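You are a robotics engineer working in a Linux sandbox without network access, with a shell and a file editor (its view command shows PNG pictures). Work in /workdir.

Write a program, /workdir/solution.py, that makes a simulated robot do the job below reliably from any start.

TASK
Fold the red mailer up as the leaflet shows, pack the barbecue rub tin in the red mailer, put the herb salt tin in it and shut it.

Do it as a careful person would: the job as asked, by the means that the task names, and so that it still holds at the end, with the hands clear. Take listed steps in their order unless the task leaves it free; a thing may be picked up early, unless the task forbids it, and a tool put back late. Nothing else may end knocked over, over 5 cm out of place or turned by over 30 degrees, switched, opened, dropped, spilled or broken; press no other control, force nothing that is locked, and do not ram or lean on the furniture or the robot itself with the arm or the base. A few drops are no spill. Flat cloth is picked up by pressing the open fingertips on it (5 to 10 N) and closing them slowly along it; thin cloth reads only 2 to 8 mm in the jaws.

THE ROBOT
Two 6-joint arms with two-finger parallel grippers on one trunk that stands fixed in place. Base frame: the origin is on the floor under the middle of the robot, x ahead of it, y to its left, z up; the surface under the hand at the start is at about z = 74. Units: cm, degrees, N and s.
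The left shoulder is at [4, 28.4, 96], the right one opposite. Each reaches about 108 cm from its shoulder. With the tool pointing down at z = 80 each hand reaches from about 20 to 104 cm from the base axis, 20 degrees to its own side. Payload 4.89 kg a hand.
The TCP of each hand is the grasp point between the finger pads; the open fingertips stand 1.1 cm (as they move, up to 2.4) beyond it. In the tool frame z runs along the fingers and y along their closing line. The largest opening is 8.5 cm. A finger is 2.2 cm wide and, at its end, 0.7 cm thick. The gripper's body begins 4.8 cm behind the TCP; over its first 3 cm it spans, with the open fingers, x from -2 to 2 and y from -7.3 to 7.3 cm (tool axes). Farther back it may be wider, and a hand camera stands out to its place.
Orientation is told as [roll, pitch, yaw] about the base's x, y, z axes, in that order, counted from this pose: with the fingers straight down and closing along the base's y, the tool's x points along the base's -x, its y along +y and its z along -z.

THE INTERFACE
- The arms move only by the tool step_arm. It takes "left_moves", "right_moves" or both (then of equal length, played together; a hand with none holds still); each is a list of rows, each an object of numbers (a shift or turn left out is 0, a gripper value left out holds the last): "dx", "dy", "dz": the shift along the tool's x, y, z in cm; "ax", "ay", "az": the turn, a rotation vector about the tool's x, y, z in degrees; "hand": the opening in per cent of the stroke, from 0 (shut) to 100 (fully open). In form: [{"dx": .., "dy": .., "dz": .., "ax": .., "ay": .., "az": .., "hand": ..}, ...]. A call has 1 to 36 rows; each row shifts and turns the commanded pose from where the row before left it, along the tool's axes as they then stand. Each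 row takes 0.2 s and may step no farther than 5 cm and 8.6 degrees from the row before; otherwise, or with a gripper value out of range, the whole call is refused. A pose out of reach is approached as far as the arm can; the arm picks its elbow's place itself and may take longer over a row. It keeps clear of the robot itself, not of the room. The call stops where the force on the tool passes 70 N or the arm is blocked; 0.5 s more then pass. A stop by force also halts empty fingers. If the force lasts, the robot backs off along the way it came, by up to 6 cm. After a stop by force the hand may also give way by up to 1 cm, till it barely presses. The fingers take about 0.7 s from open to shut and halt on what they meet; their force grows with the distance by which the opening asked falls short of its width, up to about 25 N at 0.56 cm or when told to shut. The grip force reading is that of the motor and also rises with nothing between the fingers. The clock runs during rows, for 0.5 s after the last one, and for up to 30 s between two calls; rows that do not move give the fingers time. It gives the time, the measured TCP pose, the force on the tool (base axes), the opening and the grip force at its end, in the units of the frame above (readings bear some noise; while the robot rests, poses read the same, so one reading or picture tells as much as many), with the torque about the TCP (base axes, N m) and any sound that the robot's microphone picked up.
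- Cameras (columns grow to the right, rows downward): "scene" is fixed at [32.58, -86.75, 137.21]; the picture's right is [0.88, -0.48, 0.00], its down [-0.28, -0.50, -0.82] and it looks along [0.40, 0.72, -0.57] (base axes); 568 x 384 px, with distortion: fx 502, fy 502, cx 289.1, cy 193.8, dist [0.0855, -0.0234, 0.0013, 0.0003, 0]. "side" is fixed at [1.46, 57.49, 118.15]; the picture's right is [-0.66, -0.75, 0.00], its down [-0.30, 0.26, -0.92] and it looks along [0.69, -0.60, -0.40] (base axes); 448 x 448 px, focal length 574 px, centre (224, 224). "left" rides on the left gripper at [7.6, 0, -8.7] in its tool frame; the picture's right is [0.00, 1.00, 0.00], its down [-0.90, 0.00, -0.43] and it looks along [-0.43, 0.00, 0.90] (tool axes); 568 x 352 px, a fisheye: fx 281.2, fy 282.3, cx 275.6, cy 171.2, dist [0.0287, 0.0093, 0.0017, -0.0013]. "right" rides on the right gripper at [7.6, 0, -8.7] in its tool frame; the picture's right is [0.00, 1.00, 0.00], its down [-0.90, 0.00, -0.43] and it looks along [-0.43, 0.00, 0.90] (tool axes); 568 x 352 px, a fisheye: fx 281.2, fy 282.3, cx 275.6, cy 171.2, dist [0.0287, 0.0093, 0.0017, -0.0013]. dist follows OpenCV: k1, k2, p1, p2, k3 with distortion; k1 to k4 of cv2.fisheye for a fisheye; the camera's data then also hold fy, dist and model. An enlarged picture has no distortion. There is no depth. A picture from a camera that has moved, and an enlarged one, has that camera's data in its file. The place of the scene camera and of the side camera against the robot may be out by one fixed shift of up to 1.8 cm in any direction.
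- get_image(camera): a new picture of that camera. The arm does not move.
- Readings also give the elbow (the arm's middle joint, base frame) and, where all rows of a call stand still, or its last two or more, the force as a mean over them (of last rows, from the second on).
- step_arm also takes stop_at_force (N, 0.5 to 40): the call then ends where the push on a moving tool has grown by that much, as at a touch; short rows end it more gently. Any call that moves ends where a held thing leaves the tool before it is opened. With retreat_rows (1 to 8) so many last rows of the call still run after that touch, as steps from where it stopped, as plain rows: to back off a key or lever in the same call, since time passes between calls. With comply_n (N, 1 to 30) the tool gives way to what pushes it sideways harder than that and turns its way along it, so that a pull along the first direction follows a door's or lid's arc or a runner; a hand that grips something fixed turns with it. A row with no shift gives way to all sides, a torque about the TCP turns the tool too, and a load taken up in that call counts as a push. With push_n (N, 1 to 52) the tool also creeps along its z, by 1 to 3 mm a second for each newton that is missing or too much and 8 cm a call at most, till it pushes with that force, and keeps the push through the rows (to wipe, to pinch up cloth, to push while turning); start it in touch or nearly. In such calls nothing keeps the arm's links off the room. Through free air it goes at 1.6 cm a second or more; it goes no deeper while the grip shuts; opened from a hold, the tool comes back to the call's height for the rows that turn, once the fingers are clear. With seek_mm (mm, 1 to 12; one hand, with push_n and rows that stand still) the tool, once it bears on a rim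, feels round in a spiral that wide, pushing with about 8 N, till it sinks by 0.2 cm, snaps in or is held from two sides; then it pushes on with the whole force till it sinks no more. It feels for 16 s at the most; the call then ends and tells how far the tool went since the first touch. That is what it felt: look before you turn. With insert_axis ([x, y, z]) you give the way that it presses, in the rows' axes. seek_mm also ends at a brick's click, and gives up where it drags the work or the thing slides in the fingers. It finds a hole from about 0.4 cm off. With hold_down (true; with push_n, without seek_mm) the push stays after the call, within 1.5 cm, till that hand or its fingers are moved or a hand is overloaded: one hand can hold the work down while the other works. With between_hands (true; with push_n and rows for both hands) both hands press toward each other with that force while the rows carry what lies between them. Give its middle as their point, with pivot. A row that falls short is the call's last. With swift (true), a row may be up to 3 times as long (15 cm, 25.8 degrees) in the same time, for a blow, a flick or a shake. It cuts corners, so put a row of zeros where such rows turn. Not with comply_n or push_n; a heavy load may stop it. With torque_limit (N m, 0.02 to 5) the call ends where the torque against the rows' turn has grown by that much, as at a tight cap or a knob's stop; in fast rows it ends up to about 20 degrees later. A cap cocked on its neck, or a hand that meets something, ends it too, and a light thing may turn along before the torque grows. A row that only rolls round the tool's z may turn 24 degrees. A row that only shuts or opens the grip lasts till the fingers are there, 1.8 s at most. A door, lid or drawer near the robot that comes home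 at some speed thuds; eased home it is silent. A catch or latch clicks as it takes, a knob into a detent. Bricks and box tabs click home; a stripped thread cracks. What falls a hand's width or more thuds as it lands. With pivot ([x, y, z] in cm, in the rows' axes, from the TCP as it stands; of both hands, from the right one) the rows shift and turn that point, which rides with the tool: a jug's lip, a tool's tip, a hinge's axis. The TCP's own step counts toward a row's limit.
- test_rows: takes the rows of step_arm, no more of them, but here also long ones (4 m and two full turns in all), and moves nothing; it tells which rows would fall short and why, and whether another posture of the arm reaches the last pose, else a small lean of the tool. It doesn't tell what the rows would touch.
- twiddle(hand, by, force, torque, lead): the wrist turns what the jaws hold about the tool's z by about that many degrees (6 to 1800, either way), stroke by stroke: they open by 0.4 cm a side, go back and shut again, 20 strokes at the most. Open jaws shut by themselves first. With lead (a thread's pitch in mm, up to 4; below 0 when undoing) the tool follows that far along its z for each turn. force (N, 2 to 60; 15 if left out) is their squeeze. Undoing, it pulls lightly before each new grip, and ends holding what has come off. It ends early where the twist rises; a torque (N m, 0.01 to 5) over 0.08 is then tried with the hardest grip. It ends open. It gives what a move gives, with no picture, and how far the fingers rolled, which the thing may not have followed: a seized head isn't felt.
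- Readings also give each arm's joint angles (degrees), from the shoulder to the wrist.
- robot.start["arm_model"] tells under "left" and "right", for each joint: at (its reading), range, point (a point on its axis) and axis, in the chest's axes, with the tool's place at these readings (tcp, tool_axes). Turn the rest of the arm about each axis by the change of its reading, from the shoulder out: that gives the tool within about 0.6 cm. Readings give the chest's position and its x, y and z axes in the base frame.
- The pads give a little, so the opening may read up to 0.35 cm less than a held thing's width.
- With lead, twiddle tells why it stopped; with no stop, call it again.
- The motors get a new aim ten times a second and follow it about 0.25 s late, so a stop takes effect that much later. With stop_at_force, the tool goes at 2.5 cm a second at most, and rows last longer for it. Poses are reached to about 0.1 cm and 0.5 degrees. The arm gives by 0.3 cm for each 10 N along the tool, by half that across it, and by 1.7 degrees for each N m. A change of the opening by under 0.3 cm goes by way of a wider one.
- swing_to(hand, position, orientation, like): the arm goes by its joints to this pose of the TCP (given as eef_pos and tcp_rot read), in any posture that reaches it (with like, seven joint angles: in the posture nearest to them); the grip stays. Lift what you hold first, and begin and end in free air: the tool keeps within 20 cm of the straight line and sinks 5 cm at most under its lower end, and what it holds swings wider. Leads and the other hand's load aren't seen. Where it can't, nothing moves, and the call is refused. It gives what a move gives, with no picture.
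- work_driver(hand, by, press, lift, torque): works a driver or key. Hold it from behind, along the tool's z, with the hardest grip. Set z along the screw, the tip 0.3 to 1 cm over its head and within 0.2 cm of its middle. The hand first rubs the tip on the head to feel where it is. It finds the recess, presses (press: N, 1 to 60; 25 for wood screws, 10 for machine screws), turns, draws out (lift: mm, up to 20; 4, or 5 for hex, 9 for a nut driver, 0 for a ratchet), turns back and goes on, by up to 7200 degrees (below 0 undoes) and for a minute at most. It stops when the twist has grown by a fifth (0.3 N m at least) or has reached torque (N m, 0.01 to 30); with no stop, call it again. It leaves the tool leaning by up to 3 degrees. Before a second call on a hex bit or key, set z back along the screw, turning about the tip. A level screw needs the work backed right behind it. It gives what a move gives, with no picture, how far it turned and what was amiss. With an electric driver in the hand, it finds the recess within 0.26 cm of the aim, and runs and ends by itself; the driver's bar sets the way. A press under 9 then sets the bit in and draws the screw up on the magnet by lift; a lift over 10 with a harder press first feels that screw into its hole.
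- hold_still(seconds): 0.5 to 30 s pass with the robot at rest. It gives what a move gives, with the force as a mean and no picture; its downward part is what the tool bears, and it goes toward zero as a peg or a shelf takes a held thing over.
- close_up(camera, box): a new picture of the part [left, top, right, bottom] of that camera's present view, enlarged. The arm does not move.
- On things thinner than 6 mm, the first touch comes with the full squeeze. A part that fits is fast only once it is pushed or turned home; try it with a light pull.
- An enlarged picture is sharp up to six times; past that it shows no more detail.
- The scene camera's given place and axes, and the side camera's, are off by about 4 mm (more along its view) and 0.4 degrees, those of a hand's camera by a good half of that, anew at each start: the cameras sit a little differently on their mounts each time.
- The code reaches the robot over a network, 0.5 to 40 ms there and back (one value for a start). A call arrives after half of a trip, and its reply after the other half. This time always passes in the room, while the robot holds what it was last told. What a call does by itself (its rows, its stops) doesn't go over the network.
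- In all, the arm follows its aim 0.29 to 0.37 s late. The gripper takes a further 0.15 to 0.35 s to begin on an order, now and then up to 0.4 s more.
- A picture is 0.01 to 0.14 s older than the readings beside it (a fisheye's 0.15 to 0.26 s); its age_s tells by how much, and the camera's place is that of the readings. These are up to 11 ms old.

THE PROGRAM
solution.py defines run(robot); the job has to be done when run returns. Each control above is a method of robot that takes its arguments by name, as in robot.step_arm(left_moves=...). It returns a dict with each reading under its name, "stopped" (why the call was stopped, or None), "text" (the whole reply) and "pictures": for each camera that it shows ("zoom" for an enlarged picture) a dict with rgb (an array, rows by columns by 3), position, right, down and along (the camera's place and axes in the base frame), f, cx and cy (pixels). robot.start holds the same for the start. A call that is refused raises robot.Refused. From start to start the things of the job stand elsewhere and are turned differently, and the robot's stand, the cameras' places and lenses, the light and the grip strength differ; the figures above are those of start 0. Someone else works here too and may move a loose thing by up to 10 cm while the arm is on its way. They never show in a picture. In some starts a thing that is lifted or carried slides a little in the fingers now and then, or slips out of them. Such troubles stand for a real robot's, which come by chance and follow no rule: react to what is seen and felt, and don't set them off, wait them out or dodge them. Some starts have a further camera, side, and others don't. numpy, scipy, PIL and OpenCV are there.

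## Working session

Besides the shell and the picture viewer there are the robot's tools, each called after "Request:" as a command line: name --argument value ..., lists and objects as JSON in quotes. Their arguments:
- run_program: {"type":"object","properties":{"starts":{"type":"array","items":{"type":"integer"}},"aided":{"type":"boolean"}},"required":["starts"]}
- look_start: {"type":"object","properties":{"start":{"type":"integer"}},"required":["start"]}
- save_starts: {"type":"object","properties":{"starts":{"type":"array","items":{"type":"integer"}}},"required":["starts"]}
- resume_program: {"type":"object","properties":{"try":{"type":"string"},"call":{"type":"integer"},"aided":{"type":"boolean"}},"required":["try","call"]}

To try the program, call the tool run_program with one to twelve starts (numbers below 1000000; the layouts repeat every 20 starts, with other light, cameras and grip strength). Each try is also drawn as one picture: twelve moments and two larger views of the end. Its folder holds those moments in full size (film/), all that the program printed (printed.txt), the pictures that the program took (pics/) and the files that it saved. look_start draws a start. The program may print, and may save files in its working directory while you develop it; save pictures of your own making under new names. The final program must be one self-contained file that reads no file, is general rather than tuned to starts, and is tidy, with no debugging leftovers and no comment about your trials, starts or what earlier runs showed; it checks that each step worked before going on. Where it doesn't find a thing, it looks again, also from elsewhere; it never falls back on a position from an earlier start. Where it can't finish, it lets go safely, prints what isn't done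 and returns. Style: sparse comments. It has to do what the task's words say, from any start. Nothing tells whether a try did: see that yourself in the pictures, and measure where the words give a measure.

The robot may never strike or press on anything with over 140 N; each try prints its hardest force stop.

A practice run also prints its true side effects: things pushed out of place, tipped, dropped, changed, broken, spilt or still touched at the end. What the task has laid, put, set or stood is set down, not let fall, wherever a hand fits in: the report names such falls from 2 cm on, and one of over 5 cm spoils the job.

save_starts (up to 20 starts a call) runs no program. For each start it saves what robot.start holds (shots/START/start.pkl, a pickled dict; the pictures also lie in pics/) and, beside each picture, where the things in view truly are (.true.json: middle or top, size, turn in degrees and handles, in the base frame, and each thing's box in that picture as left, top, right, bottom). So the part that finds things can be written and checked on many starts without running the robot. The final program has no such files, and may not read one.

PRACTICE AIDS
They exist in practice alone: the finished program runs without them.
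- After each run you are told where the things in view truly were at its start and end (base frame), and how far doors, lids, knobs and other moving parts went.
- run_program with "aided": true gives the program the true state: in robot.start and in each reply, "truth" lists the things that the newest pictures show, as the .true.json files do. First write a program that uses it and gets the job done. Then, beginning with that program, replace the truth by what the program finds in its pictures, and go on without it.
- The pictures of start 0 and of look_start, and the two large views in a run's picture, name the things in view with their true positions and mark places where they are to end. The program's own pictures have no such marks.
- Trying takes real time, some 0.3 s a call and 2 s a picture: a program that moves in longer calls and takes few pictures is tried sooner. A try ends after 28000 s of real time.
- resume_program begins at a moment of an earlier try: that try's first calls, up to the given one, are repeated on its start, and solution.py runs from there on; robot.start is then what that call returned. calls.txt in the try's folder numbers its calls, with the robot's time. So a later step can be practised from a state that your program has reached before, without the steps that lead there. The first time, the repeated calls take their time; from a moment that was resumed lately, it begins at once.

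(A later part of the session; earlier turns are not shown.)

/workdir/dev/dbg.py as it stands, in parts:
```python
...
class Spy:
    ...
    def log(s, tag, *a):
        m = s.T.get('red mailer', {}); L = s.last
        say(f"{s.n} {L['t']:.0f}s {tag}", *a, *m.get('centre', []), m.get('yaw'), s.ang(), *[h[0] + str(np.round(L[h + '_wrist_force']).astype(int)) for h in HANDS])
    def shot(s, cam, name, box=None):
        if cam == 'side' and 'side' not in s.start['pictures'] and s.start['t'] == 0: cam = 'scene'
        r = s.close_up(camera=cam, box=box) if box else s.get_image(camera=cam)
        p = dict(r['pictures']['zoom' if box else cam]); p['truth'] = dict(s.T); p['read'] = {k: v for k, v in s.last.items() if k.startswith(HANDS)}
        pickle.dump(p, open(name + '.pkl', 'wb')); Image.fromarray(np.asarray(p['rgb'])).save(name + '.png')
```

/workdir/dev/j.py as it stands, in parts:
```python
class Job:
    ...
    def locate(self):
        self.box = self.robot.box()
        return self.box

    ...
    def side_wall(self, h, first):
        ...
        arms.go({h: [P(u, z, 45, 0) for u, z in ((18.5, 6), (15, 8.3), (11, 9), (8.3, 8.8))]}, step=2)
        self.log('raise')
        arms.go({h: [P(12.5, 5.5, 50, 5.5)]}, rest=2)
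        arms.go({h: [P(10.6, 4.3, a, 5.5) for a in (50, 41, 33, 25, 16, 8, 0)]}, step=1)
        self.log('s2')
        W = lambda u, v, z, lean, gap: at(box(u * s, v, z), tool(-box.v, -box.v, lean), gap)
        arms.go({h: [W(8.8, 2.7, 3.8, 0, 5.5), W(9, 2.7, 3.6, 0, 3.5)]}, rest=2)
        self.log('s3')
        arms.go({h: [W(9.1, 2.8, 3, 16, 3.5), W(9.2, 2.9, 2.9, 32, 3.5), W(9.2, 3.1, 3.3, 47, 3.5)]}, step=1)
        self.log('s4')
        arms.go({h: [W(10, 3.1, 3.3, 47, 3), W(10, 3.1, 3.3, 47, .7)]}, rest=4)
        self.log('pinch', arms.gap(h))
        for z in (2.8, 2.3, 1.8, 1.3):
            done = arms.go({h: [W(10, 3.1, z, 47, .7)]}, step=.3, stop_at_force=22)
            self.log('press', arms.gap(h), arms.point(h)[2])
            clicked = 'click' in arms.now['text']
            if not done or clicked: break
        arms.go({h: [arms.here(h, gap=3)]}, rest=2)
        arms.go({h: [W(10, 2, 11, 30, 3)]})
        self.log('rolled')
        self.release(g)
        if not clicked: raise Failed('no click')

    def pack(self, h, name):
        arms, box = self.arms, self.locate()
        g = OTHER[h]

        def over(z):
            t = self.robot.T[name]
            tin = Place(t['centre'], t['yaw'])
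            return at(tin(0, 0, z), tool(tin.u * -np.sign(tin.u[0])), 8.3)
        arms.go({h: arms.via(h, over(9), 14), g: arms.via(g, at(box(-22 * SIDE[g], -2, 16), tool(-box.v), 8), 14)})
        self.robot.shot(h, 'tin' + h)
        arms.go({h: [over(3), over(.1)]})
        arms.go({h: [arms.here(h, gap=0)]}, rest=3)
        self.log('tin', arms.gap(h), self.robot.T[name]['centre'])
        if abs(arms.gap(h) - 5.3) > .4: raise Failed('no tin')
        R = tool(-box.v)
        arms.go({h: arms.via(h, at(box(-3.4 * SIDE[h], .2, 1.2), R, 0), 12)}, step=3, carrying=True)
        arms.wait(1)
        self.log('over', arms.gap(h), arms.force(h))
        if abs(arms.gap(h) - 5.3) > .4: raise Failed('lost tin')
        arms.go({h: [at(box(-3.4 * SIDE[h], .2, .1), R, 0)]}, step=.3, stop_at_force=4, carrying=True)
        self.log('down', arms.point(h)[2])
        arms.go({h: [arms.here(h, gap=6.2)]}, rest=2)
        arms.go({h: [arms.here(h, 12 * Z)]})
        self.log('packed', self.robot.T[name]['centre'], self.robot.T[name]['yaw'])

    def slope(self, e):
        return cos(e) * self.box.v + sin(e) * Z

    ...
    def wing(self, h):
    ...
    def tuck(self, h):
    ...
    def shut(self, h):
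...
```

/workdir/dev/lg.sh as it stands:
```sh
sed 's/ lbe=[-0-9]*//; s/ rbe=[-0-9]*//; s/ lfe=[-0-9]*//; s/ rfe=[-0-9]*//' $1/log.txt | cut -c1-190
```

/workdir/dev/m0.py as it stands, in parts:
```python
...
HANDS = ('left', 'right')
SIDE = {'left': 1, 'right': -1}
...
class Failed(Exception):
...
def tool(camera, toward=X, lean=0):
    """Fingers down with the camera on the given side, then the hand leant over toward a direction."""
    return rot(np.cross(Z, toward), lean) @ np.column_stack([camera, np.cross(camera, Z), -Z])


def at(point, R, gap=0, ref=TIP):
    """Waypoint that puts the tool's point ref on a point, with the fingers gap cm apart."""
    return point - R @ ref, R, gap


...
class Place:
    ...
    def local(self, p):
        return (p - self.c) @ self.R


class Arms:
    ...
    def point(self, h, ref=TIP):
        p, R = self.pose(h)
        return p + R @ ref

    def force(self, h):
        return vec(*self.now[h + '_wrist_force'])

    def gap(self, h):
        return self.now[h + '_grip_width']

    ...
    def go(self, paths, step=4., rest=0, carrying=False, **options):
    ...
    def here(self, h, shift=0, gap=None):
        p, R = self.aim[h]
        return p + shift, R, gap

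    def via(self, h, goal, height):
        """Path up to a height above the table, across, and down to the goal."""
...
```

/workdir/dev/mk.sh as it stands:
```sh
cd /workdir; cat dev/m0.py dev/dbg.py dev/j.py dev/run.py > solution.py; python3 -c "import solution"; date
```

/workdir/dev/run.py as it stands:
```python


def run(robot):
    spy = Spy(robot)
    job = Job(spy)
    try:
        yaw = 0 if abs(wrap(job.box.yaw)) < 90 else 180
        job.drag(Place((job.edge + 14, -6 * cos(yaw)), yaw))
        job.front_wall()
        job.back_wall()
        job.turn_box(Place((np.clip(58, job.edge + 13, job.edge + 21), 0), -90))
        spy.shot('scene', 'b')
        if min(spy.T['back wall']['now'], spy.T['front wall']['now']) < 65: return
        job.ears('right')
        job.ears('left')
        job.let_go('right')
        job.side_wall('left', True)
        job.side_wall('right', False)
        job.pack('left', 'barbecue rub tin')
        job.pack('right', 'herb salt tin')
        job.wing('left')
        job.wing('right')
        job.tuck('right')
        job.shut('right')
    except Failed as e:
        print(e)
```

```bash
cd /workdir; sh dev/lg.sh runs/028_start5 | sed 's/liw=9. low=9. lwt=8.//; s/riw=9. row=9. rwt=8.//' | grep -v ' ear[01]'; echo; sh dev/lg.sh runs/028_start12 | sed 's/liw=9. low=9. lwt=8.//; s/riw=9. row=9. rwt=8.//' | grep -E 'arc|dwell|front|press|rolled|\*|!' 
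```

```text
3 7s drag [59.  6. 74.] 180 61.4 6.5 74.2 179.0  l[3 2 9] r[3 1 9]
7 12s drag [59.  6. 74.] 180 59.2 5.9 74.2 179.0  l[4 1 9] r[4 0 8]
15 26s  arc -0.07 0.03 59.2 5.8 74.1 179.0 fw=11 l[1 1 0] r[-5 -5 26]
20 33s  arc -0.13 0.02 59.2 5.8 74.1 179.0 fw=56 l[ 0  4 -1] r[-5 -4 26]
25 41s  arc -0.56 0.13 59.2 5.8 74.1 179.0 fw=60 l[ 0  4 -2] r[-5 -3 26]
30 48s  arc -0.66 0.13 59.2 5.8 74.1 179.0 fw=60 l[ 0  4 -2] r[-5 -3 26]
35 56s  arc -0.60 -0.03 59.2 5.8 74.1 179.0 fw=57 l[ 0  3 -1] r[-5 -3 25]
38 72s dwell 59.2 5.8 74.1 179.0 fw=153 l[1 7 5] r[-2 -6 24]
39 73s front 59.2 5.8 74.1 179.0 fw=90 l[0 0 0] r[-2 -6 25]
47 87s  arc -0.05 0.04 59.3 5.9 74.2 179.0 fw=90 tf=49 l[-4  5 24] r[ 0 -8  3]
52 97s under 59.3 5.9 74.2 179.0 fw=90 tf=22 l[-1  0 15] r[0 0 0]
53 98s pinch 0.28 59.3 5.8 74.2 179.0 fw=89 l=2 tf=37 l[-4  0 16] r[0 2 0]
54 100s taut 59.3 5.8 74.8 179.0 bw=31 fw=96 low=2 l=16 tf=10 l[-1  0 15] r[-2 -6  2]
55 102s taut 59.3 5.8 74.3 179.0 bw=98 fw=91 l=8 tf=-20 l[-1 -1 15] r[ 1 -2  1]
59 113s free 59.3 5.8 74.2 179.0 bw=49 fw=89 l=3 tf=3 l[-1 -1 15] r[-1  0  0]
60 116s slide 59.3 5.8 74.1 179.0 bw=61 fw=86 l=2 tf=3 l[-3  0 16] r[0 0 0]
61 119s over 59.4 6.1 74.1 179.0 bw=141 fw=86 l=-45 tf=2 l[-3  4 14] r[ -2 -14  12]
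62 128s dwell 59.4 6.1 74.1 179.0 bw=143 fw=86 l=-47 tf=2 l[-2  5 15] r[  0 -10  10]
64 134s back 59.4 6.1 74.1 179.0 bw=79 fw=86 l=-24 tf=2 l[0 0 0] r[0 0 0]
66 140s pinch 0.28 59.4 6.3 74.2 179.0 bw=78 fw=89 l=-24 tf=2 l[0 0 0] r[1 0 0]
69 146s turned [58.  0. 74.] 57.8 0.0 74.1 -90.0 bw=77 fw=90 l=-24 tf=2 l[0 0 1] r[ 0 -1  0]
82 178s ear 57.9 0.0 74.1 -90.0 bw=79 fw=90 l=-27 tf=2 l[ 0 -1 14] r[0 0 0]
91 203s ear 57.8 0.0 74.1 -90.0 bw=79 fw=88 l=-26 tf=2 l[-1  0 16] r[ 0 -1  0]
103 233s ear 57.9 0.0 74.1 -90.0 bw=79 fw=88 l=-27 tf=2 l[0 0 0] r[-1  1 15]
112 257s ear 57.8 0.0 74.1 -90.0 bw=79 fw=88 l=-26 tf=2 l[0 0 0] r[-1  0 15]
115 264s ear 0.29 57.9 -0.1 74.2 -90.0 bw=78 fw=88 l=-26 tf=2 l[0 0 0] r[0 0 0]
116 266s upright 57.9 0.0 74.2 -90.0 bw=91 fw=88 l=-26 tf=2 l[-1  0  1] r[ 0  0 -1]
117 267s tilt 57.8 -0.1 75.3 -90.0 bw=91 fw=88 l=-26 row=4 tf=2 l[0 0 0] r[0 0 0]
119 269s under 57.9 0.0 74.4 -90.0 bw=91 fw=88 liw=7 low=15 lwt=8 l=-26 tf=2 l[ 1  0 -1] r[ 0 -1  0]
120 272s raise 57.8 -0.2 74.2 -90.0 bw=91 fw=88 liw=12 low=90 lwt=30 l=-26 tf=2 l[0 3 0] r[ 1 -3  0]
122 276s s2 57.7 -0.2 74.2 -89.0 bw=91 fw=88 liw=15 low=90 lwt=100 l=-26 tf=2 l[1 0 3] r[0 0 0]
123 278s s3 57.7 0.0 74.2 -90.0 bw=91 fw=88 liw=39 low=90 lwt=99 l=-26 tf=2 l[ 0 -3  1] r[-1  3  0]
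124 280s s4 58.1 0.1 74.2 -91.0 bw=91 fw=88 liw=52 low=90 lwt=99 l=-26 tf=2 l[ 0 -2  0] r[0 2 0]
125 283s pinch 1.58 58.1 0.2 74.2 -92.0 bw=91 fw=88 liw=96 low=90 lwt=75 l=-26 tf=2 l[-1 -2  3] r[0 2 0]
126 284s press 1.54 77.44261758321785 58.1 0.2 74.2 -92.0 bw=91 fw=88 liw=96 low=90 lwt=74 l=-26 tf=2 l[-1 -2 16] r[2 1 0]
127 285s press 1.54 77.42799089939042 58.1 0.2 74.2 -92.0 bw=91 fw=88 liw=98 low=90 lwt=74 l=-26 tf=2 l[ 0 -2 26] r[1 1 0]
128 287s press 1.32 76.5388589127768 58.1 0.2 74.2 -92.0 bw=91 fw=88 liw=106 low=90 lwt=69 l=-26 tf=2 l[ 1 -2 34] r[1 1 0]
129 289s press 1.3 76.4868266889092 58.1 0.2 74.2 -92.0 bw=91 fw=88 liw=107 low=90 lwt=69 l=-26 tf=2 l[ 3  0 44] r[ 2  2 -2]
131 293s rolled 58.1 0.2 74.2 -92.0 bw=91 fw=88 liw=108 low=90 lwt=70 l=-26 tf=2 l[0 0 0] r[0 0 0]

11 22s  arc -0.03 -0.02 58.4 -6.7 74.1 0.0 fw=50 l[-5  4 25] r[ 0 -7  3]
14 37s dwell 58.5 -6.7 74.1 0.0 fw=152 l[-3  5 23] r[ 0 -7  5]
15 39s front 58.5 -6.7 74.1 0.0 fw=90 l[-3  4 25] r[0 0 1]
23 54s  arc 0.08 -0.02 58.6 -6.8 74.2 0.0 fw=90 tf=51 l[2 7 3] r[-5 -5 23]
38 95s dwell 58.5 -9.6 74.1 -1.0 bw=115 fw=90 l=-20 tf=-2 l[-2 10 14] r[-2 -6 15]
```

```bash
cd /workdir && sh dev/lg.sh runs/028_start12 | tail -14; grep -n "lfe" runs/028_start12/log.txt | head -3 | cut -c1-150
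```

```text
14 37s dwell 58.5 -6.7 74.1 0.0 fw=152 l[-3  5 23] r[ 0 -7  5]
15 39s front 58.5 -6.7 74.1 0.0 fw=90 l[-3  4 25] r[0 0 1]
23 54s  arc 0.08 -0.02 58.6 -6.8 74.2 0.0 fw=90 tf=51 l[2 7 3] r[-5 -5 23]
28 64s under 58.6 -6.8 74.2 0.0 fw=90 tf=22 l[1 0 0] r[ 0  0 15]
29 66s pinch 0.28 58.6 -6.7 74.2 0.0 fw=89 l=2 tf=37 l[ 1 -3  1] r[-3  0 16]
30 68s taut 58.6 -6.8 74.9 0.0 bw=20 fw=96 l=29 row=2 tf=7 l[1 4 1] r[ 1 -2 15]
31 70s taut 58.6 -6.7 74.6 1.0 bw=82 fw=93 l=28 tf=-27 l[5 2 1] r[-1  0 14]
35 81s free 58.6 -6.6 74.2 0.0 bw=40 fw=88 l=16 l[ 1 -1 -1] r[-1 -1 15]
36 83s slide 58.6 -6.6 74.2 0.0 bw=52 fw=88 l=17 l[0 0 0] r[-1 -1 16]
37 87s over 58.5 -9.5 74.1 -1.0 bw=115 fw=90 l=-20 tf=-2 l[-4 10 13] r[-5 -4 14]
38 95s dwell 58.5 -9.6 74.1 -1.0 bw=115 fw=90 l=-20 tf=-2 l[-2 10 14] r[-2 -6 15]
40 101s back 58.6 -9.5 74.1 -1.0 bw=59 fw=90 tf=-2 l[0 0 0] r[-1  0  0]
42 107s pinch 0.29 58.6 -9.7 74.2 -1.0 bw=58 fw=90 tf=-2 l[0 0 0] r[0 0 0]
45 113s turned [59.  0. 74.] 58.8 -0.1 74.1 -90.0 bw=53 fw=90 tf=-2 l[1 0 0] r[0 0 1]
3:14 37s dwell 58.5 -6.7 74.1 0.0 fw=152 lfe=-49 rfe=-49 l[-3  5 23] r[ 0 -7  5]
4:15 39s front 58.5 -6.7 74.1 0.0 fw=90 lfe=-25 rfe=-25 l[-3  4 25] r[0 0 1]
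5:23 54s  arc 0.08 -0.02 58.6 -6.8 74.2 0.0 fw=90 lfe=-25 rfe=-25 tf=51 l[2 7 3] r[-5 -5 23]
```

View /workdir/runs/028_start12/film.png

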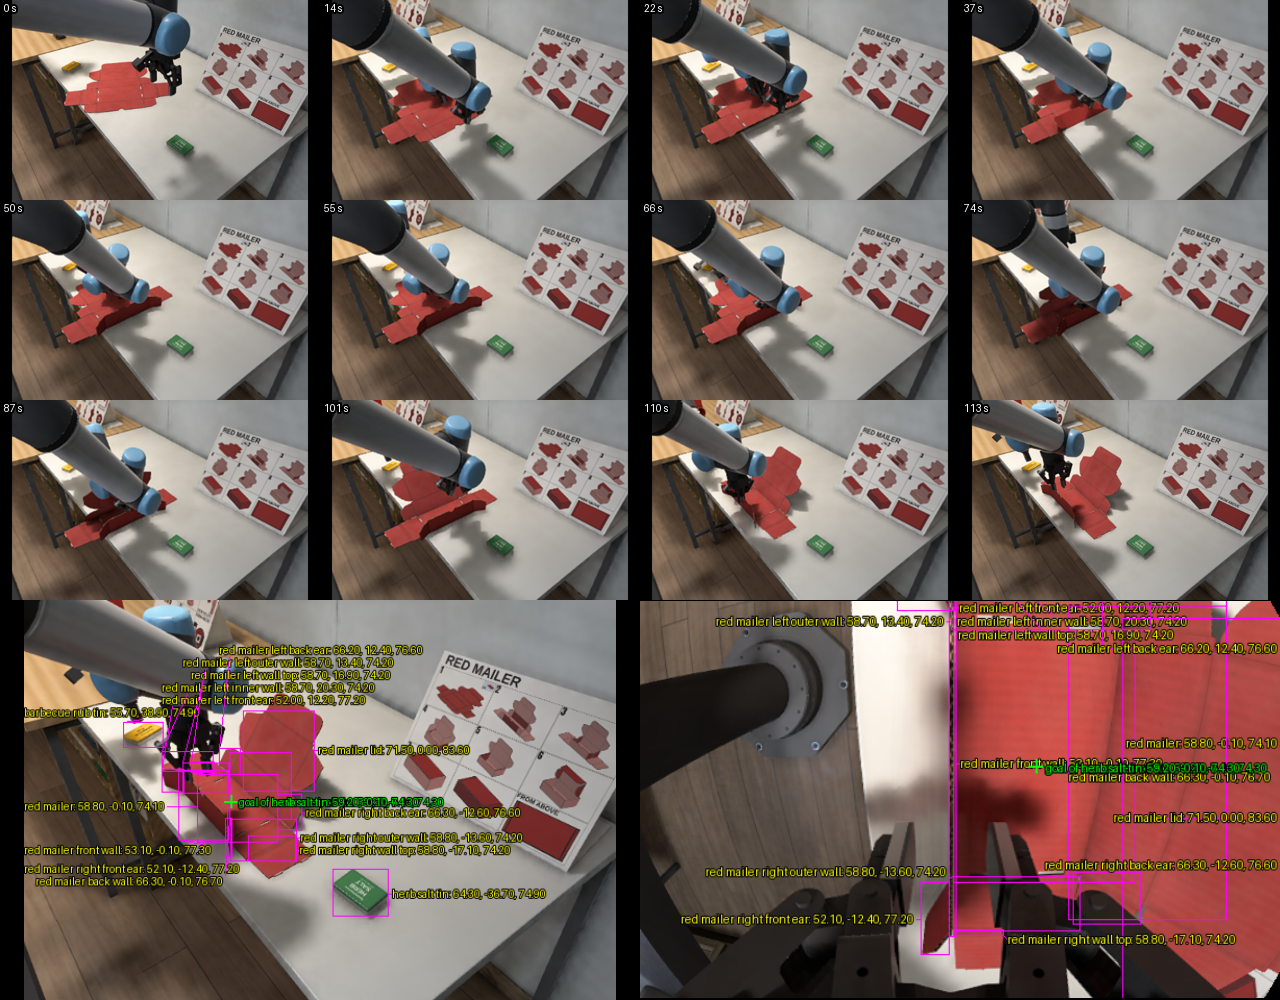

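```bash
cd /workdir && python3 - <<'E'
s=open('dev/j.py').read()
a=s.index("        arms.go({h: [W(9.1, 2.8, 3, 16, 3.5)"); b=s.index("        self.log('rolled')")
s=s[:a]+'''        arms.go({h: [W(9.1, 2.7, 2.8, 18, 3.5), W(9.2, 2.7, 1.9, 37, 3.5)]}, step=1)
        self.log('s4')
        for z in (1.9, 1.6, 2.2):
            arms.go({h: [W(10, 2.7, z, 37, 2.5), W(10, 2.7, z, 37, 0)]}, rest=4)
            self.log('pinch', arms.gap(h))
            clicked = 'click' in arms.now['text']
            arms.go({h: [W(10, 2.7, z, 37, .75)]}, rest=3)
            self.log('loose', arms.gap(h))
            arms.go({h: [W(10, 2.7, .7, 37, .75)]}, step=.2, stop_at_force=30)
            self.log('press', arms.gap(h), arms.point(h)[2])
            clicked = clicked or 'click' in arms.now['text']
            if clicked: break
        arms.go({h: [arms.here(h, gap=3)]}, rest=2)
        arms.go({h: [W(10, 2, 11, 30, 3)]})
'''+s[b:]
open('dev/j.py','w').write(s)
open('dev/run.py','w').write('''

def run(robot):
    spy = Spy(robot)
    spy.shot('scene', 'a'); spy.shot('side', 'a2')
    job = Job(spy)
    try:
        job.side_wall('left', True)
        job.side_wall('right', False)
        job.pack('left', 'barbecue rub tin')
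        job.pack('right', 'herb salt tin')
        job.wing('left')
        job.wing('right')
        job.tuck('right')
        job.shut('right')
    except Failed as e:
        print(e)
''')
E
sh dev/mk.sh
```

```text
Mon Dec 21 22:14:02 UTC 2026
```

Request:
resume_program --try "028_start5" --call 113 --aided true

```text
start 5: the program ran to its end; ended at 366 s after 58 calls; force stops 0; side effects: gift rub on the floor; picture: runs/029_start5/film.png
truly, at the start (base frame, cm): red mailer middle [71.4, 11.7, 74.1], turned 177.0 degrees; barbecue rub tin middle [66.3, 34.4, 74.9], turned -145.0 degrees; red mailer inside top [71.4, 11.3, 74.3], turned 177.0 degrees; herb salt tin middle [78.6, -31.4, 74.9], turned -69.0 degrees; red mailer tuck flap middle [70.0, -14.0, 74.1], turned to -0.0 degrees (shut 90.0, open 0.0); red mailer right front ear middle [59.4, 21.0, 74.1], turned to -0.0 degrees (shut 90.0, open 0.0); red mailer right lid wing middle [58.9, -5.1, 74.1], turned to 0.0 degrees (shut 90.0, open 0.0); red mailer lid middle [70.4, -5.7, 74.1], turned to -0.0 degrees (shut 90.0, open 0.0); red mailer front wall middle [71.9, 20.5, 74.1], turned to 0.0 degrees (shut 90.0, open 0.0); red mailer right outer wall middle [57.9, 12.5, 74.1], turned to -0.0 degrees (shut 90.0, open 0.0); red mailer right wall top middle [54.4, 12.6, 74.1], turned to 0.0 degrees (shut 90.0, open 0.0); red mailer right inner wall middle [51.0, 12.8, 74.1], turned to 0.0 degrees (shut 90.0, open 0.0); red mailer left lid wing middle [81.9, -6.4, 74.1], turned to 0.0 degrees (shut 90.0, open 0.0); red mailer back wall middle [70.9, 2.9, 74.1], turned to -0.0 degrees (shut 90.0, open 0.0); red mailer right back ear middle [58.4, 3.7, 74.1], turned to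 0.0 degrees (shut 90.0, open 0.0); red mailer left front ear middle [84.4, 19.7, 74.1], turned to -0.0 degrees (shut 90.0, open 0.0)
truly, at the end (base frame, cm): red mailer middle [50.5, 23.1, 8.5], turned -80.0 degrees; barbecue rub tin middle [28.4, 9.2, 0.9], turned 50.0 degrees; red mailer inside top [50.1, 23.0, 8.7], turned -80.0 degrees; herb salt tin middle [57.9, -3.9, 74.9], turned -4.0 degrees
truly, parts that move: red mailer tuck flap turns from 90 (shut) to 0 (open) degrees: -0 at the start, -19.5 to 51.9 on the way, 3.1 at the end; red mailer right front ear turns from 90 (shut) to 0 (open) degrees: -0 at the start, -48.7 to 152.3 on the way, 89.5 at the end; red mailer right lid wing turns from 90 (shut) to 0 (open) degrees: 0 at the start, -2.4 to 0.7 on the way, -1 at the end; red mailer lid turns from 90 (shut) to 0 (open) degrees: -0 at the start, -49.9 to 10.6 on the way, -18.2 at the end; red mailer front wall turns from 90 (shut) to 0 (open) degrees: 0 at the start, 0 to 152.1 on the way, 89.8 at the end; red mailer right outer wall turns from 90 (shut) to 0 (open) degrees: -0 at the start, -0.1 to 90.4 on the way, 89.6 at the end; red mailer right wall top turns from 90 (shut) to 0 (open) degrees: 0 at the start, -0.1 to 99.4 on the way, 85.7 at the end; red mailer right inner wall turns from 90 (shut) to 0 (open) degrees: 0 at the start, 0 to 109 on the way, 93.6 at the end
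no wing
```

```bash
cd /workdir; sh dev/lg.sh runs/029_start5 | sed 's/liw=[0-9]* low=9. lwt=8.//; s/riw=[0-9]* row=9. rwt=8.//' 
```

```text
4 263s ear 0.29 57.9 -0.1 74.1 -90.0 bw=80 fw=88 l=-27 l[ 1 -1  0] r[1 0 1]
5 264s upright 58.1 -0.2 74.1 -91.0 bw=92 fw=88 l=-27 l[0 0 1] r[0 0 1]
6 265s tilt 57.9 -0.1 75.2 -91.0 bw=92 fw=88 l=-27 row=5 l[ 0  0 -1] r[1 0 0]
8 268s under 57.9 -0.1 74.4 -90.0 bw=92 fw=88 liw=7 low=16 lwt=8 l=-27 l[ 1  0 -1] r[0 0 0]
9 270s raise 57.9 -0.3 74.2 -90.0 bw=92 fw=88 liw=11 low=90 lwt=31 l=-27 l[0 4 0] r[ 2 -4  0]
11 275s s2 57.7 -0.2 74.2 -90.0 bw=91 fw=88 liw=50 low=90 lwt=68 l=-27 l[0 1 2] r[1 0 1]
12 277s s3 57.7 -0.2 74.1 -90.0 bw=91 fw=88 liw=62 low=87 lwt=78 l=-27 l[ 1 -2  2] r[0 2 1]
13 279s s4 57.8 -0.2 74.2 -90.0 bw=91 fw=88 liw=81 low=88 lwt=77 l=-27 l[0 0 2] r[0 1 1]
14 281s pinch 0.91 57.9 -0.2 74.2 -90.0 bw=91 fw=88 liw=111 low=90 lwt=69 l=-27 l[-1  1  0] r[1 0 3]
15 282s loose 0.94 57.9 -0.2 74.2 -91.0 bw=91 fw=88 liw=111 low=90 lwt=69 l=-27 l[-1  0  0] r[ 1 -1  2]
  * 16  0.0, 0.0004], [0.0, 1.0, 0.0], [-0.0004, 0.0, 1.0]] heard: click, click
16 284s press 0.94 75.53328645323249 57.9 -0.2 74.1 -91.0 bw=91 fw=88  l=-27 l[-2  2 19] r[ 1 -2  0]
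18 288s rolled 57.9 -0.1 74.2 -91.0 bw=91 fw=88  l=-27 l[-1  0  0] r[1 0 0]
22 296s clamp 0.3 57.8 -0.2 74.2 -91.0 bw=91 fw=89  l=-27 l[0 0 1] r[0 0 0]
23 298s tilt 57.8 -0.1 75.2 -91.0 bw=91 fw=90  l=-27 l[0 0 1] r[ 0 -1  1]
25 300s under 57.8 -0.1 74.2 -91.0 bw=91 fw=90  l=-27 riw=8 row=16 rwt=9 l[1 0 1] r[-1  0  0]
26 303s raise 57.8 0.1 74.2 -90.0 bw=91 fw=90  l=-27 riw=12 row=90 rwt=29 l[0 3 0] r[ 0 -4  1]
28 308s s2 57.7 -0.1 74.2 -91.0 bw=91 fw=90  l=-27 riw=15 row=90 rwt=99 l[-1  1  0] r[ 1 -1  3]
29 309s s3 57.7 -0.3 74.2 -92.0 bw=91 fw=90  l=-27 riw=34 row=90 rwt=99 l[ 0 -2 -1] r[0 3 2]
30 311s s4 57.7 -0.2 74.2 -91.0 bw=91 fw=90  l=-27 riw=56 row=90 rwt=99 l[ 0 -2 -1] r[1 1 1]
31 313s pinch 0.94 57.7 -0.1 74.2 -91.0 bw=91 fw=90  l=-27 riw=109 row=90 rwt=71 l[ 0  0 -2] r[0 1 8]
32 315s loose 0.94 57.7 -0.1 74.2 -91.0 bw=91 fw=90  l=-27  l[0 0 0] r[ 1 -2  4]
  * 33 .0004], [0.0, 1.0, -0.0001], [-0.0004, 0.0001, 1.0]] heard: click, click
33 317s press 0.94 75.50580148631421 57.7 -0.1 74.2 -91.0 bw=91 fw=90  l=-27  l[0 0 0] r[-2 -1 19]
35 321s rolled 57.7 -0.1 74.2 -91.0 bw=91 fw=90  l=-27  l[ 0  0 -1] r[-1  0  0]
41 332s tin 5.42 [66.3, 34.4, 74.9] 57.7 -0.1 74.1 -91.0 bw=91 fw=90  l=-26  tf=2 l[0 0 1] r[-1  0  0]
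43 337s over 5.42 [ 0.3  0.1 10.2] 57.9 -0.9 74.1 -94.0 bw=91 fw=90  l=-26  tf=2 l[ 0  0 10] r[0 0 0]
44 338s down 75.53032531811586 57.9 -0.9 74.2 -94.0 bw=91 fw=90  l=-26  tf=2 l[1 0 2] r[ 0 -2  0]
46 341s packed [58.0, 3.4, 75.2] 180.0 57.8 -0.5 74.1 -94.0 bw=91 fw=90  l=-26  tf=2 l[-1  1  0] r[1 0 0]
50 348s tin 5.38 [78.7, -31.4, 74.9] 57.8 -0.5 74.1 -94.0 bw=91 fw=90  l=-26  tf=2 l[-1  0  0] r[0 0 0]
52 354s over 5.38 [ 0.7 -0.4  2.9] 49.9 11.0 74.1 -109.0 bw=91 fw=90  l=-20  tf=3 l[ 0 -2  0] r[1 0 3]
53 355s down 75.21022297315808 49.8 11.1 74.1 -109.0 bw=91 fw=90  l=-20 riw=94 rlwg=-2 row=90 rwt=86 tf=3 l[0 0 0] r[1 0 0]
55 358s packed [57.9, -3.9, 74.9] -4.0 49.3 11.1 74.2 -113.0 bw=91 fw=90  l=-18  tf=3 l[0 0 0] r[0 0 0]
  * 56  0.0, -0.0001], [0.0, 1.0, 0.0], [0.0001, 0.0, 1.0]] heard: thud, thud
57 363s clamp 0.0 50.5 23.1 8.5 -80.0 bw=91 fw=90  l=-18  tf=3 l[0 0 0] r[0 0 0]
58 366s wing0 0.0 50.5 23.1 8.5 -80.0 bw=91 fw=90  l=-18  tf=3 l[ 0 -1  0] r[0 0 0]
```

```bash
cd /workdir
python3 - <<'E'
s=open('dev/j.py').read()
a=s.index("    def pack("); b=s.index("    def slope(")
s=s[:a]+'''    def aside(self, h):
        return at(self.box(-25 * SIDE[h], -2, 14), tool(-self.box.v), 8)

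    def pack(self, h, name):
        arms, box = self.arms, self.locate()
        s = -SIDE[h]

        def over(z):
            t = self.robot.T[name]
            tin = Place(t['centre'], t['yaw'])
            return at(tin(0, 0, z), tool(tin.u * -np.sign(tin.u[0])), 8.3)
        arms.go({k: arms.via(k, self.aside(k), 14) for k in HANDS})
        arms.go({h: arms.via(h, over(9), 11)})
        self.robot.shot(h, 'tin' + h)
        arms.go({h: [over(3), over(.1)]})
        arms.go({h: [arms.here(h, gap=0)]}, rest=3)
        self.log('tin', arms.gap(h), self.robot.T[name]['centre'])
        if abs(arms.gap(h) - 5.3) > .4: raise Failed('no tin')
        box = self.locate()
        R = tool(-box.v)
        P = lambda u, z, gap: at(box(u * s, .3, z), R, gap)
        arms.go({h: [arms.here(h, 2 * Z), P(max(28, abs(box.local(arms.point(h))[0])), 2.1, 0), P(22, 2.1, 0), P(20, 8.5, 0), P(2.4, 8.5, 0), P(2.4, 1.2, 0)]}, step=3, carrying=True, rest=2)
        self.log('over', arms.gap(h), arms.force(h))
        if abs(arms.gap(h) - 5.3) > .4: raise Failed('lost tin')
        arms.go({h: [P(2.4, .1, 0)]}, step=.3, stop_at_force=4, carrying=True)
        self.log('down', arms.point(h)[2])
        arms.go({h: [arms.here(h, gap=6.4)]}, rest=2)
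        if h == 'left':
            arms.go({h: [P(2.4, 4, 6.4), P(0, 4, 0)]}, rest=2)
            arms.go({h: [P(-1.9, 4, 0), P(-1.9, .8, 0), P(-1, .8, 0)]})
            arms.go({h: [P(1.5, .8, 0)]}, step=.6)
            arms.go({h: [P(.5, .8, 0)]})
        arms.go({h: [arms.here(h, 12 * Z)]})
        self.log('packed', self.robot.T[name]['centre'], self.robot.T[name]['yaw'])
        if np.linalg.norm(self.locate().c - box.c) > 4: raise Failed('moved')

'''+s[b:]
open('dev/j.py','w').write(s)
E
sh dev/mk.sh
```

```text
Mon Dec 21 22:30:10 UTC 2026
```

Request:
resume_program --try "028_start5" --call 113 --aided true

```text
start 5: the program ran to its end; ended at 337 s after 45 calls; force stops 0; side effects: none; picture: runs/030_start5/film.png
truly, at the start (base frame, cm): red mailer middle [71.4, 11.7, 74.1], turned 177.0 degrees; barbecue rub tin middle [66.3, 34.4, 74.9], turned -145.0 degrees; red mailer inside top [71.4, 11.3, 74.3], turned 177.0 degrees; herb salt tin middle [78.6, -31.4, 74.9], turned -69.0 degrees; red mailer tuck flap middle [70.0, -14.0, 74.1], turned to -0.0 degrees (shut 90.0, open 0.0); red mailer right front ear middle [59.4, 21.0, 74.1], turned to -0.0 degrees (shut 90.0, open 0.0); red mailer right lid wing middle [58.9, -5.1, 74.1], turned to 0.0 degrees (shut 90.0, open 0.0); red mailer lid middle [70.4, -5.7, 74.1], turned to -0.0 degrees (shut 90.0, open 0.0); red mailer front wall middle [71.9, 20.5, 74.1], turned to 0.0 degrees (shut 90.0, open 0.0); red mailer right outer wall middle [57.9, 12.5, 74.1], turned to -0.0 degrees (shut 90.0, open 0.0); red mailer right wall top middle [54.4, 12.6, 74.1], turned to 0.0 degrees (shut 90.0, open 0.0); red mailer right inner wall middle [51.0, 12.8, 74.1], turned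 to 0.0 degrees (shut 90.0, open 0.0); red mailer left lid wing middle [81.9, -6.4, 74.1], turned to 0.0 degrees (shut 90.0, open 0.0); red mailer back wall middle [70.9, 2.9, 74.1], turned to -0.0 degrees (shut 90.0, open 0.0); red mailer right back ear middle [58.4, 3.7, 74.1], turned to 0.0 degrees (shut 90.0, open 0.0); red mailer left front ear middle [84.4, 19.7, 74.1], turned to -0.0 degrees (shut 90.0, open 0.0)
truly, at the end (base frame, cm): red mailer middle [57.5, -0.2, 74.1], turned -90.0 degrees; barbecue rub tin middle [66.3, 34.4, 74.9], turned -145.0 degrees; red mailer inside top [57.9, -0.2, 74.3], turned -90.0 degrees; herb salt tin middle [78.6, -31.4, 74.9], turned -69.0 degrees; red mailer right wall top middle [57.5, -10.2, 80.5], turned to 86.5 degrees (shut 90.0, open 0.0); red mailer right lid wing middle [65.4, -11.7, 85.5], turned to 0.5 degrees (shut 90.0, open 0.0); red mailer right inner wall middle [57.5, -9.8, 77.4], turned to 92.8 degrees (shut 90.0, open 0.0); red mailer right outer wall middle [57.5, -10.5, 77.3], turned to 89.6 degrees (shut 90.0, open 0.0); red mailer right back ear middle [60.6, -10.2, 77.1], turned to 89.5 degrees (shut 90.0, open 0.0); red mailer left wall top middle [57.5, 9.8, 80.5], turned to 80.2 degrees (shut 90.0, open 0.0); red mailer right front ear middle [54.3, -10.2, 77.2], turned to 89.5 degrees (shut 90.0, open 0.0); red mailer left front ear middle [54.4, 9.8, 77.2], turned to 89.5 degrees (shut 90.0, open 0.0); red mailer left inner wall middle [57.5, 9.5, 77.5], turned to 99.1 degrees (shut 90.0, open 0.0); red mailer lid middle [65.4, -0.2, 85.4], turned to -26.4 degrees (shut 90.0, open 0.0); red mailer left outer wall middle [57.5, 10.2, 77.3], turned to 89.6 degrees (shut 90.0, open 0.0);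 red mailer left lid wing middle [65.4, 11.3, 85.5], turned to 0.4 degrees (shut 90.0, open 0.0)
truly, parts that move: red mailer tuck flap turns from 90 (shut) to 0 (open) degrees: -0 at the start, -0 to -0 on the way, -0 at the end; red mailer right front ear turns from 90 (shut) to 0 (open) degrees: -0 at the start, -0 to 90.1 on the way, 89.5 at the end; red mailer right lid wing turns from 90 (shut) to 0 (open) degrees: 0 at the start, 0 to 0.5 on the way, 0.5 at the end; red mailer lid turns from 90 (shut) to 0 (open) degrees: -0 at the start, -27.2 to -0 on the way, -26.4 at the end; red mailer front wall turns from 90 (shut) to 0 (open) degrees: 0 at the start, 0 to 89.9 on the way, 89.9 at the end; red mailer right outer wall turns from 90 (shut) to 0 (open) degrees: -0 at the start, -0 to 90.4 on the way, 89.6 at the end; red mailer right wall top turns from 90 (shut) to 0 (open) degrees: 0 at the start, 0 to 99.2 on the way, 86.5 at the end; red mailer right inner wall turns from 90 (shut) to 0 (open) degrees: 0 at the start, 0 to 109.2 on the way, 92.8 at the end
no click
```

```bash
cd /workdir; sh dev/lg.sh runs/030_start5 | sed 's/liw=[0-9]* low=9. lwt=8.//; s/riw=[0-9]* row=9. rwt=8.//' | grep -vE ' (tilt|under|raise|s2|s3|s4|loose) ' 
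```

```text
4 263s ear 0.3 57.9 -0.2 74.2 -90.0 bw=80 fw=88 l=-27 l[ 1 -1  0] r[ 0  0 -1]
5 264s upright 57.9 -0.2 74.2 -91.0 bw=92 fw=88 l=-27 l[0 0 0] r[0 0 1]
14 281s pinch 0.92 57.7 -0.2 74.2 -90.0 bw=91 fw=88 liw=111 low=90 lwt=69 l=-27 l[-1  0  0] r[0 0 0]
  * 16  0.0, 0.0004], [0.0, 1.0, 0.0], [-0.0004, 0.0, 1.0]] heard: click, click
16 285s press 0.98 75.56579857081945 57.7 -0.2 74.2 -90.0 bw=91 fw=88  l=-27 l[-2  1 20] r[0 0 0]
18 288s rolled 57.7 -0.2 74.2 -90.0 bw=91 fw=88  l=-27 l[ 0 -1  0] r[0 0 0]
22 296s clamp 0.29 57.6 -0.2 74.2 -90.0 bw=91 fw=90  l=-27 l[1 0 0] r[-1  0  0]
31 313s pinch 0.91 57.5 -0.2 74.2 -90.0 bw=91 fw=90  l=-27 riw=109 row=90 rwt=71 l[ 0 -1 -1] r[1 0 5]
  * 32  0.0, 0.0001], [0.0, 1.0, 0.0], [-0.0001, 0.0, 1.0]] heard: click, click
33 317s press 0.97 75.45575017707483 57.5 -0.2 74.2 -90.0 bw=91 fw=90  l=-27  l[2 0 0] r[-2 -2 22]
  ! 34 stopped in row 2 (right hand): the held thing left the tool; the commanded pose is now the measured one
35 320s pinch 0.97 57.5 -0.2 74.2 -90.0 bw=91 fw=90  l=-27  l[0 1 0] r[ 1 -1  0]
37 323s press 0.97 75.49579857081945 57.5 -0.2 74.2 -90.0 bw=91 fw=90  l=-27  l[ 1 -1 -2] r[ 0 -2 18]
  ! 38 stopped in row 2 (right hand): the held thing left the tool; the commanded pose is now the measured one
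39 326s pinch 0.97 57.6 -0.2 74.3 -90.0 bw=91 fw=90  l=-27  l[ 0 -1  1] r[-2  1 -2]
41 330s press 0.97 75.49327769522522 57.5 -0.2 74.2 -90.0 bw=91 fw=90  l=-27  l[ 2  0 -2] r[-2 -2 18]
43 333s rolled 57.5 -0.2 74.2 -90.0 bw=91 fw=90  l=-27  l[0 1 0] r[ 0 -1 -1]
```

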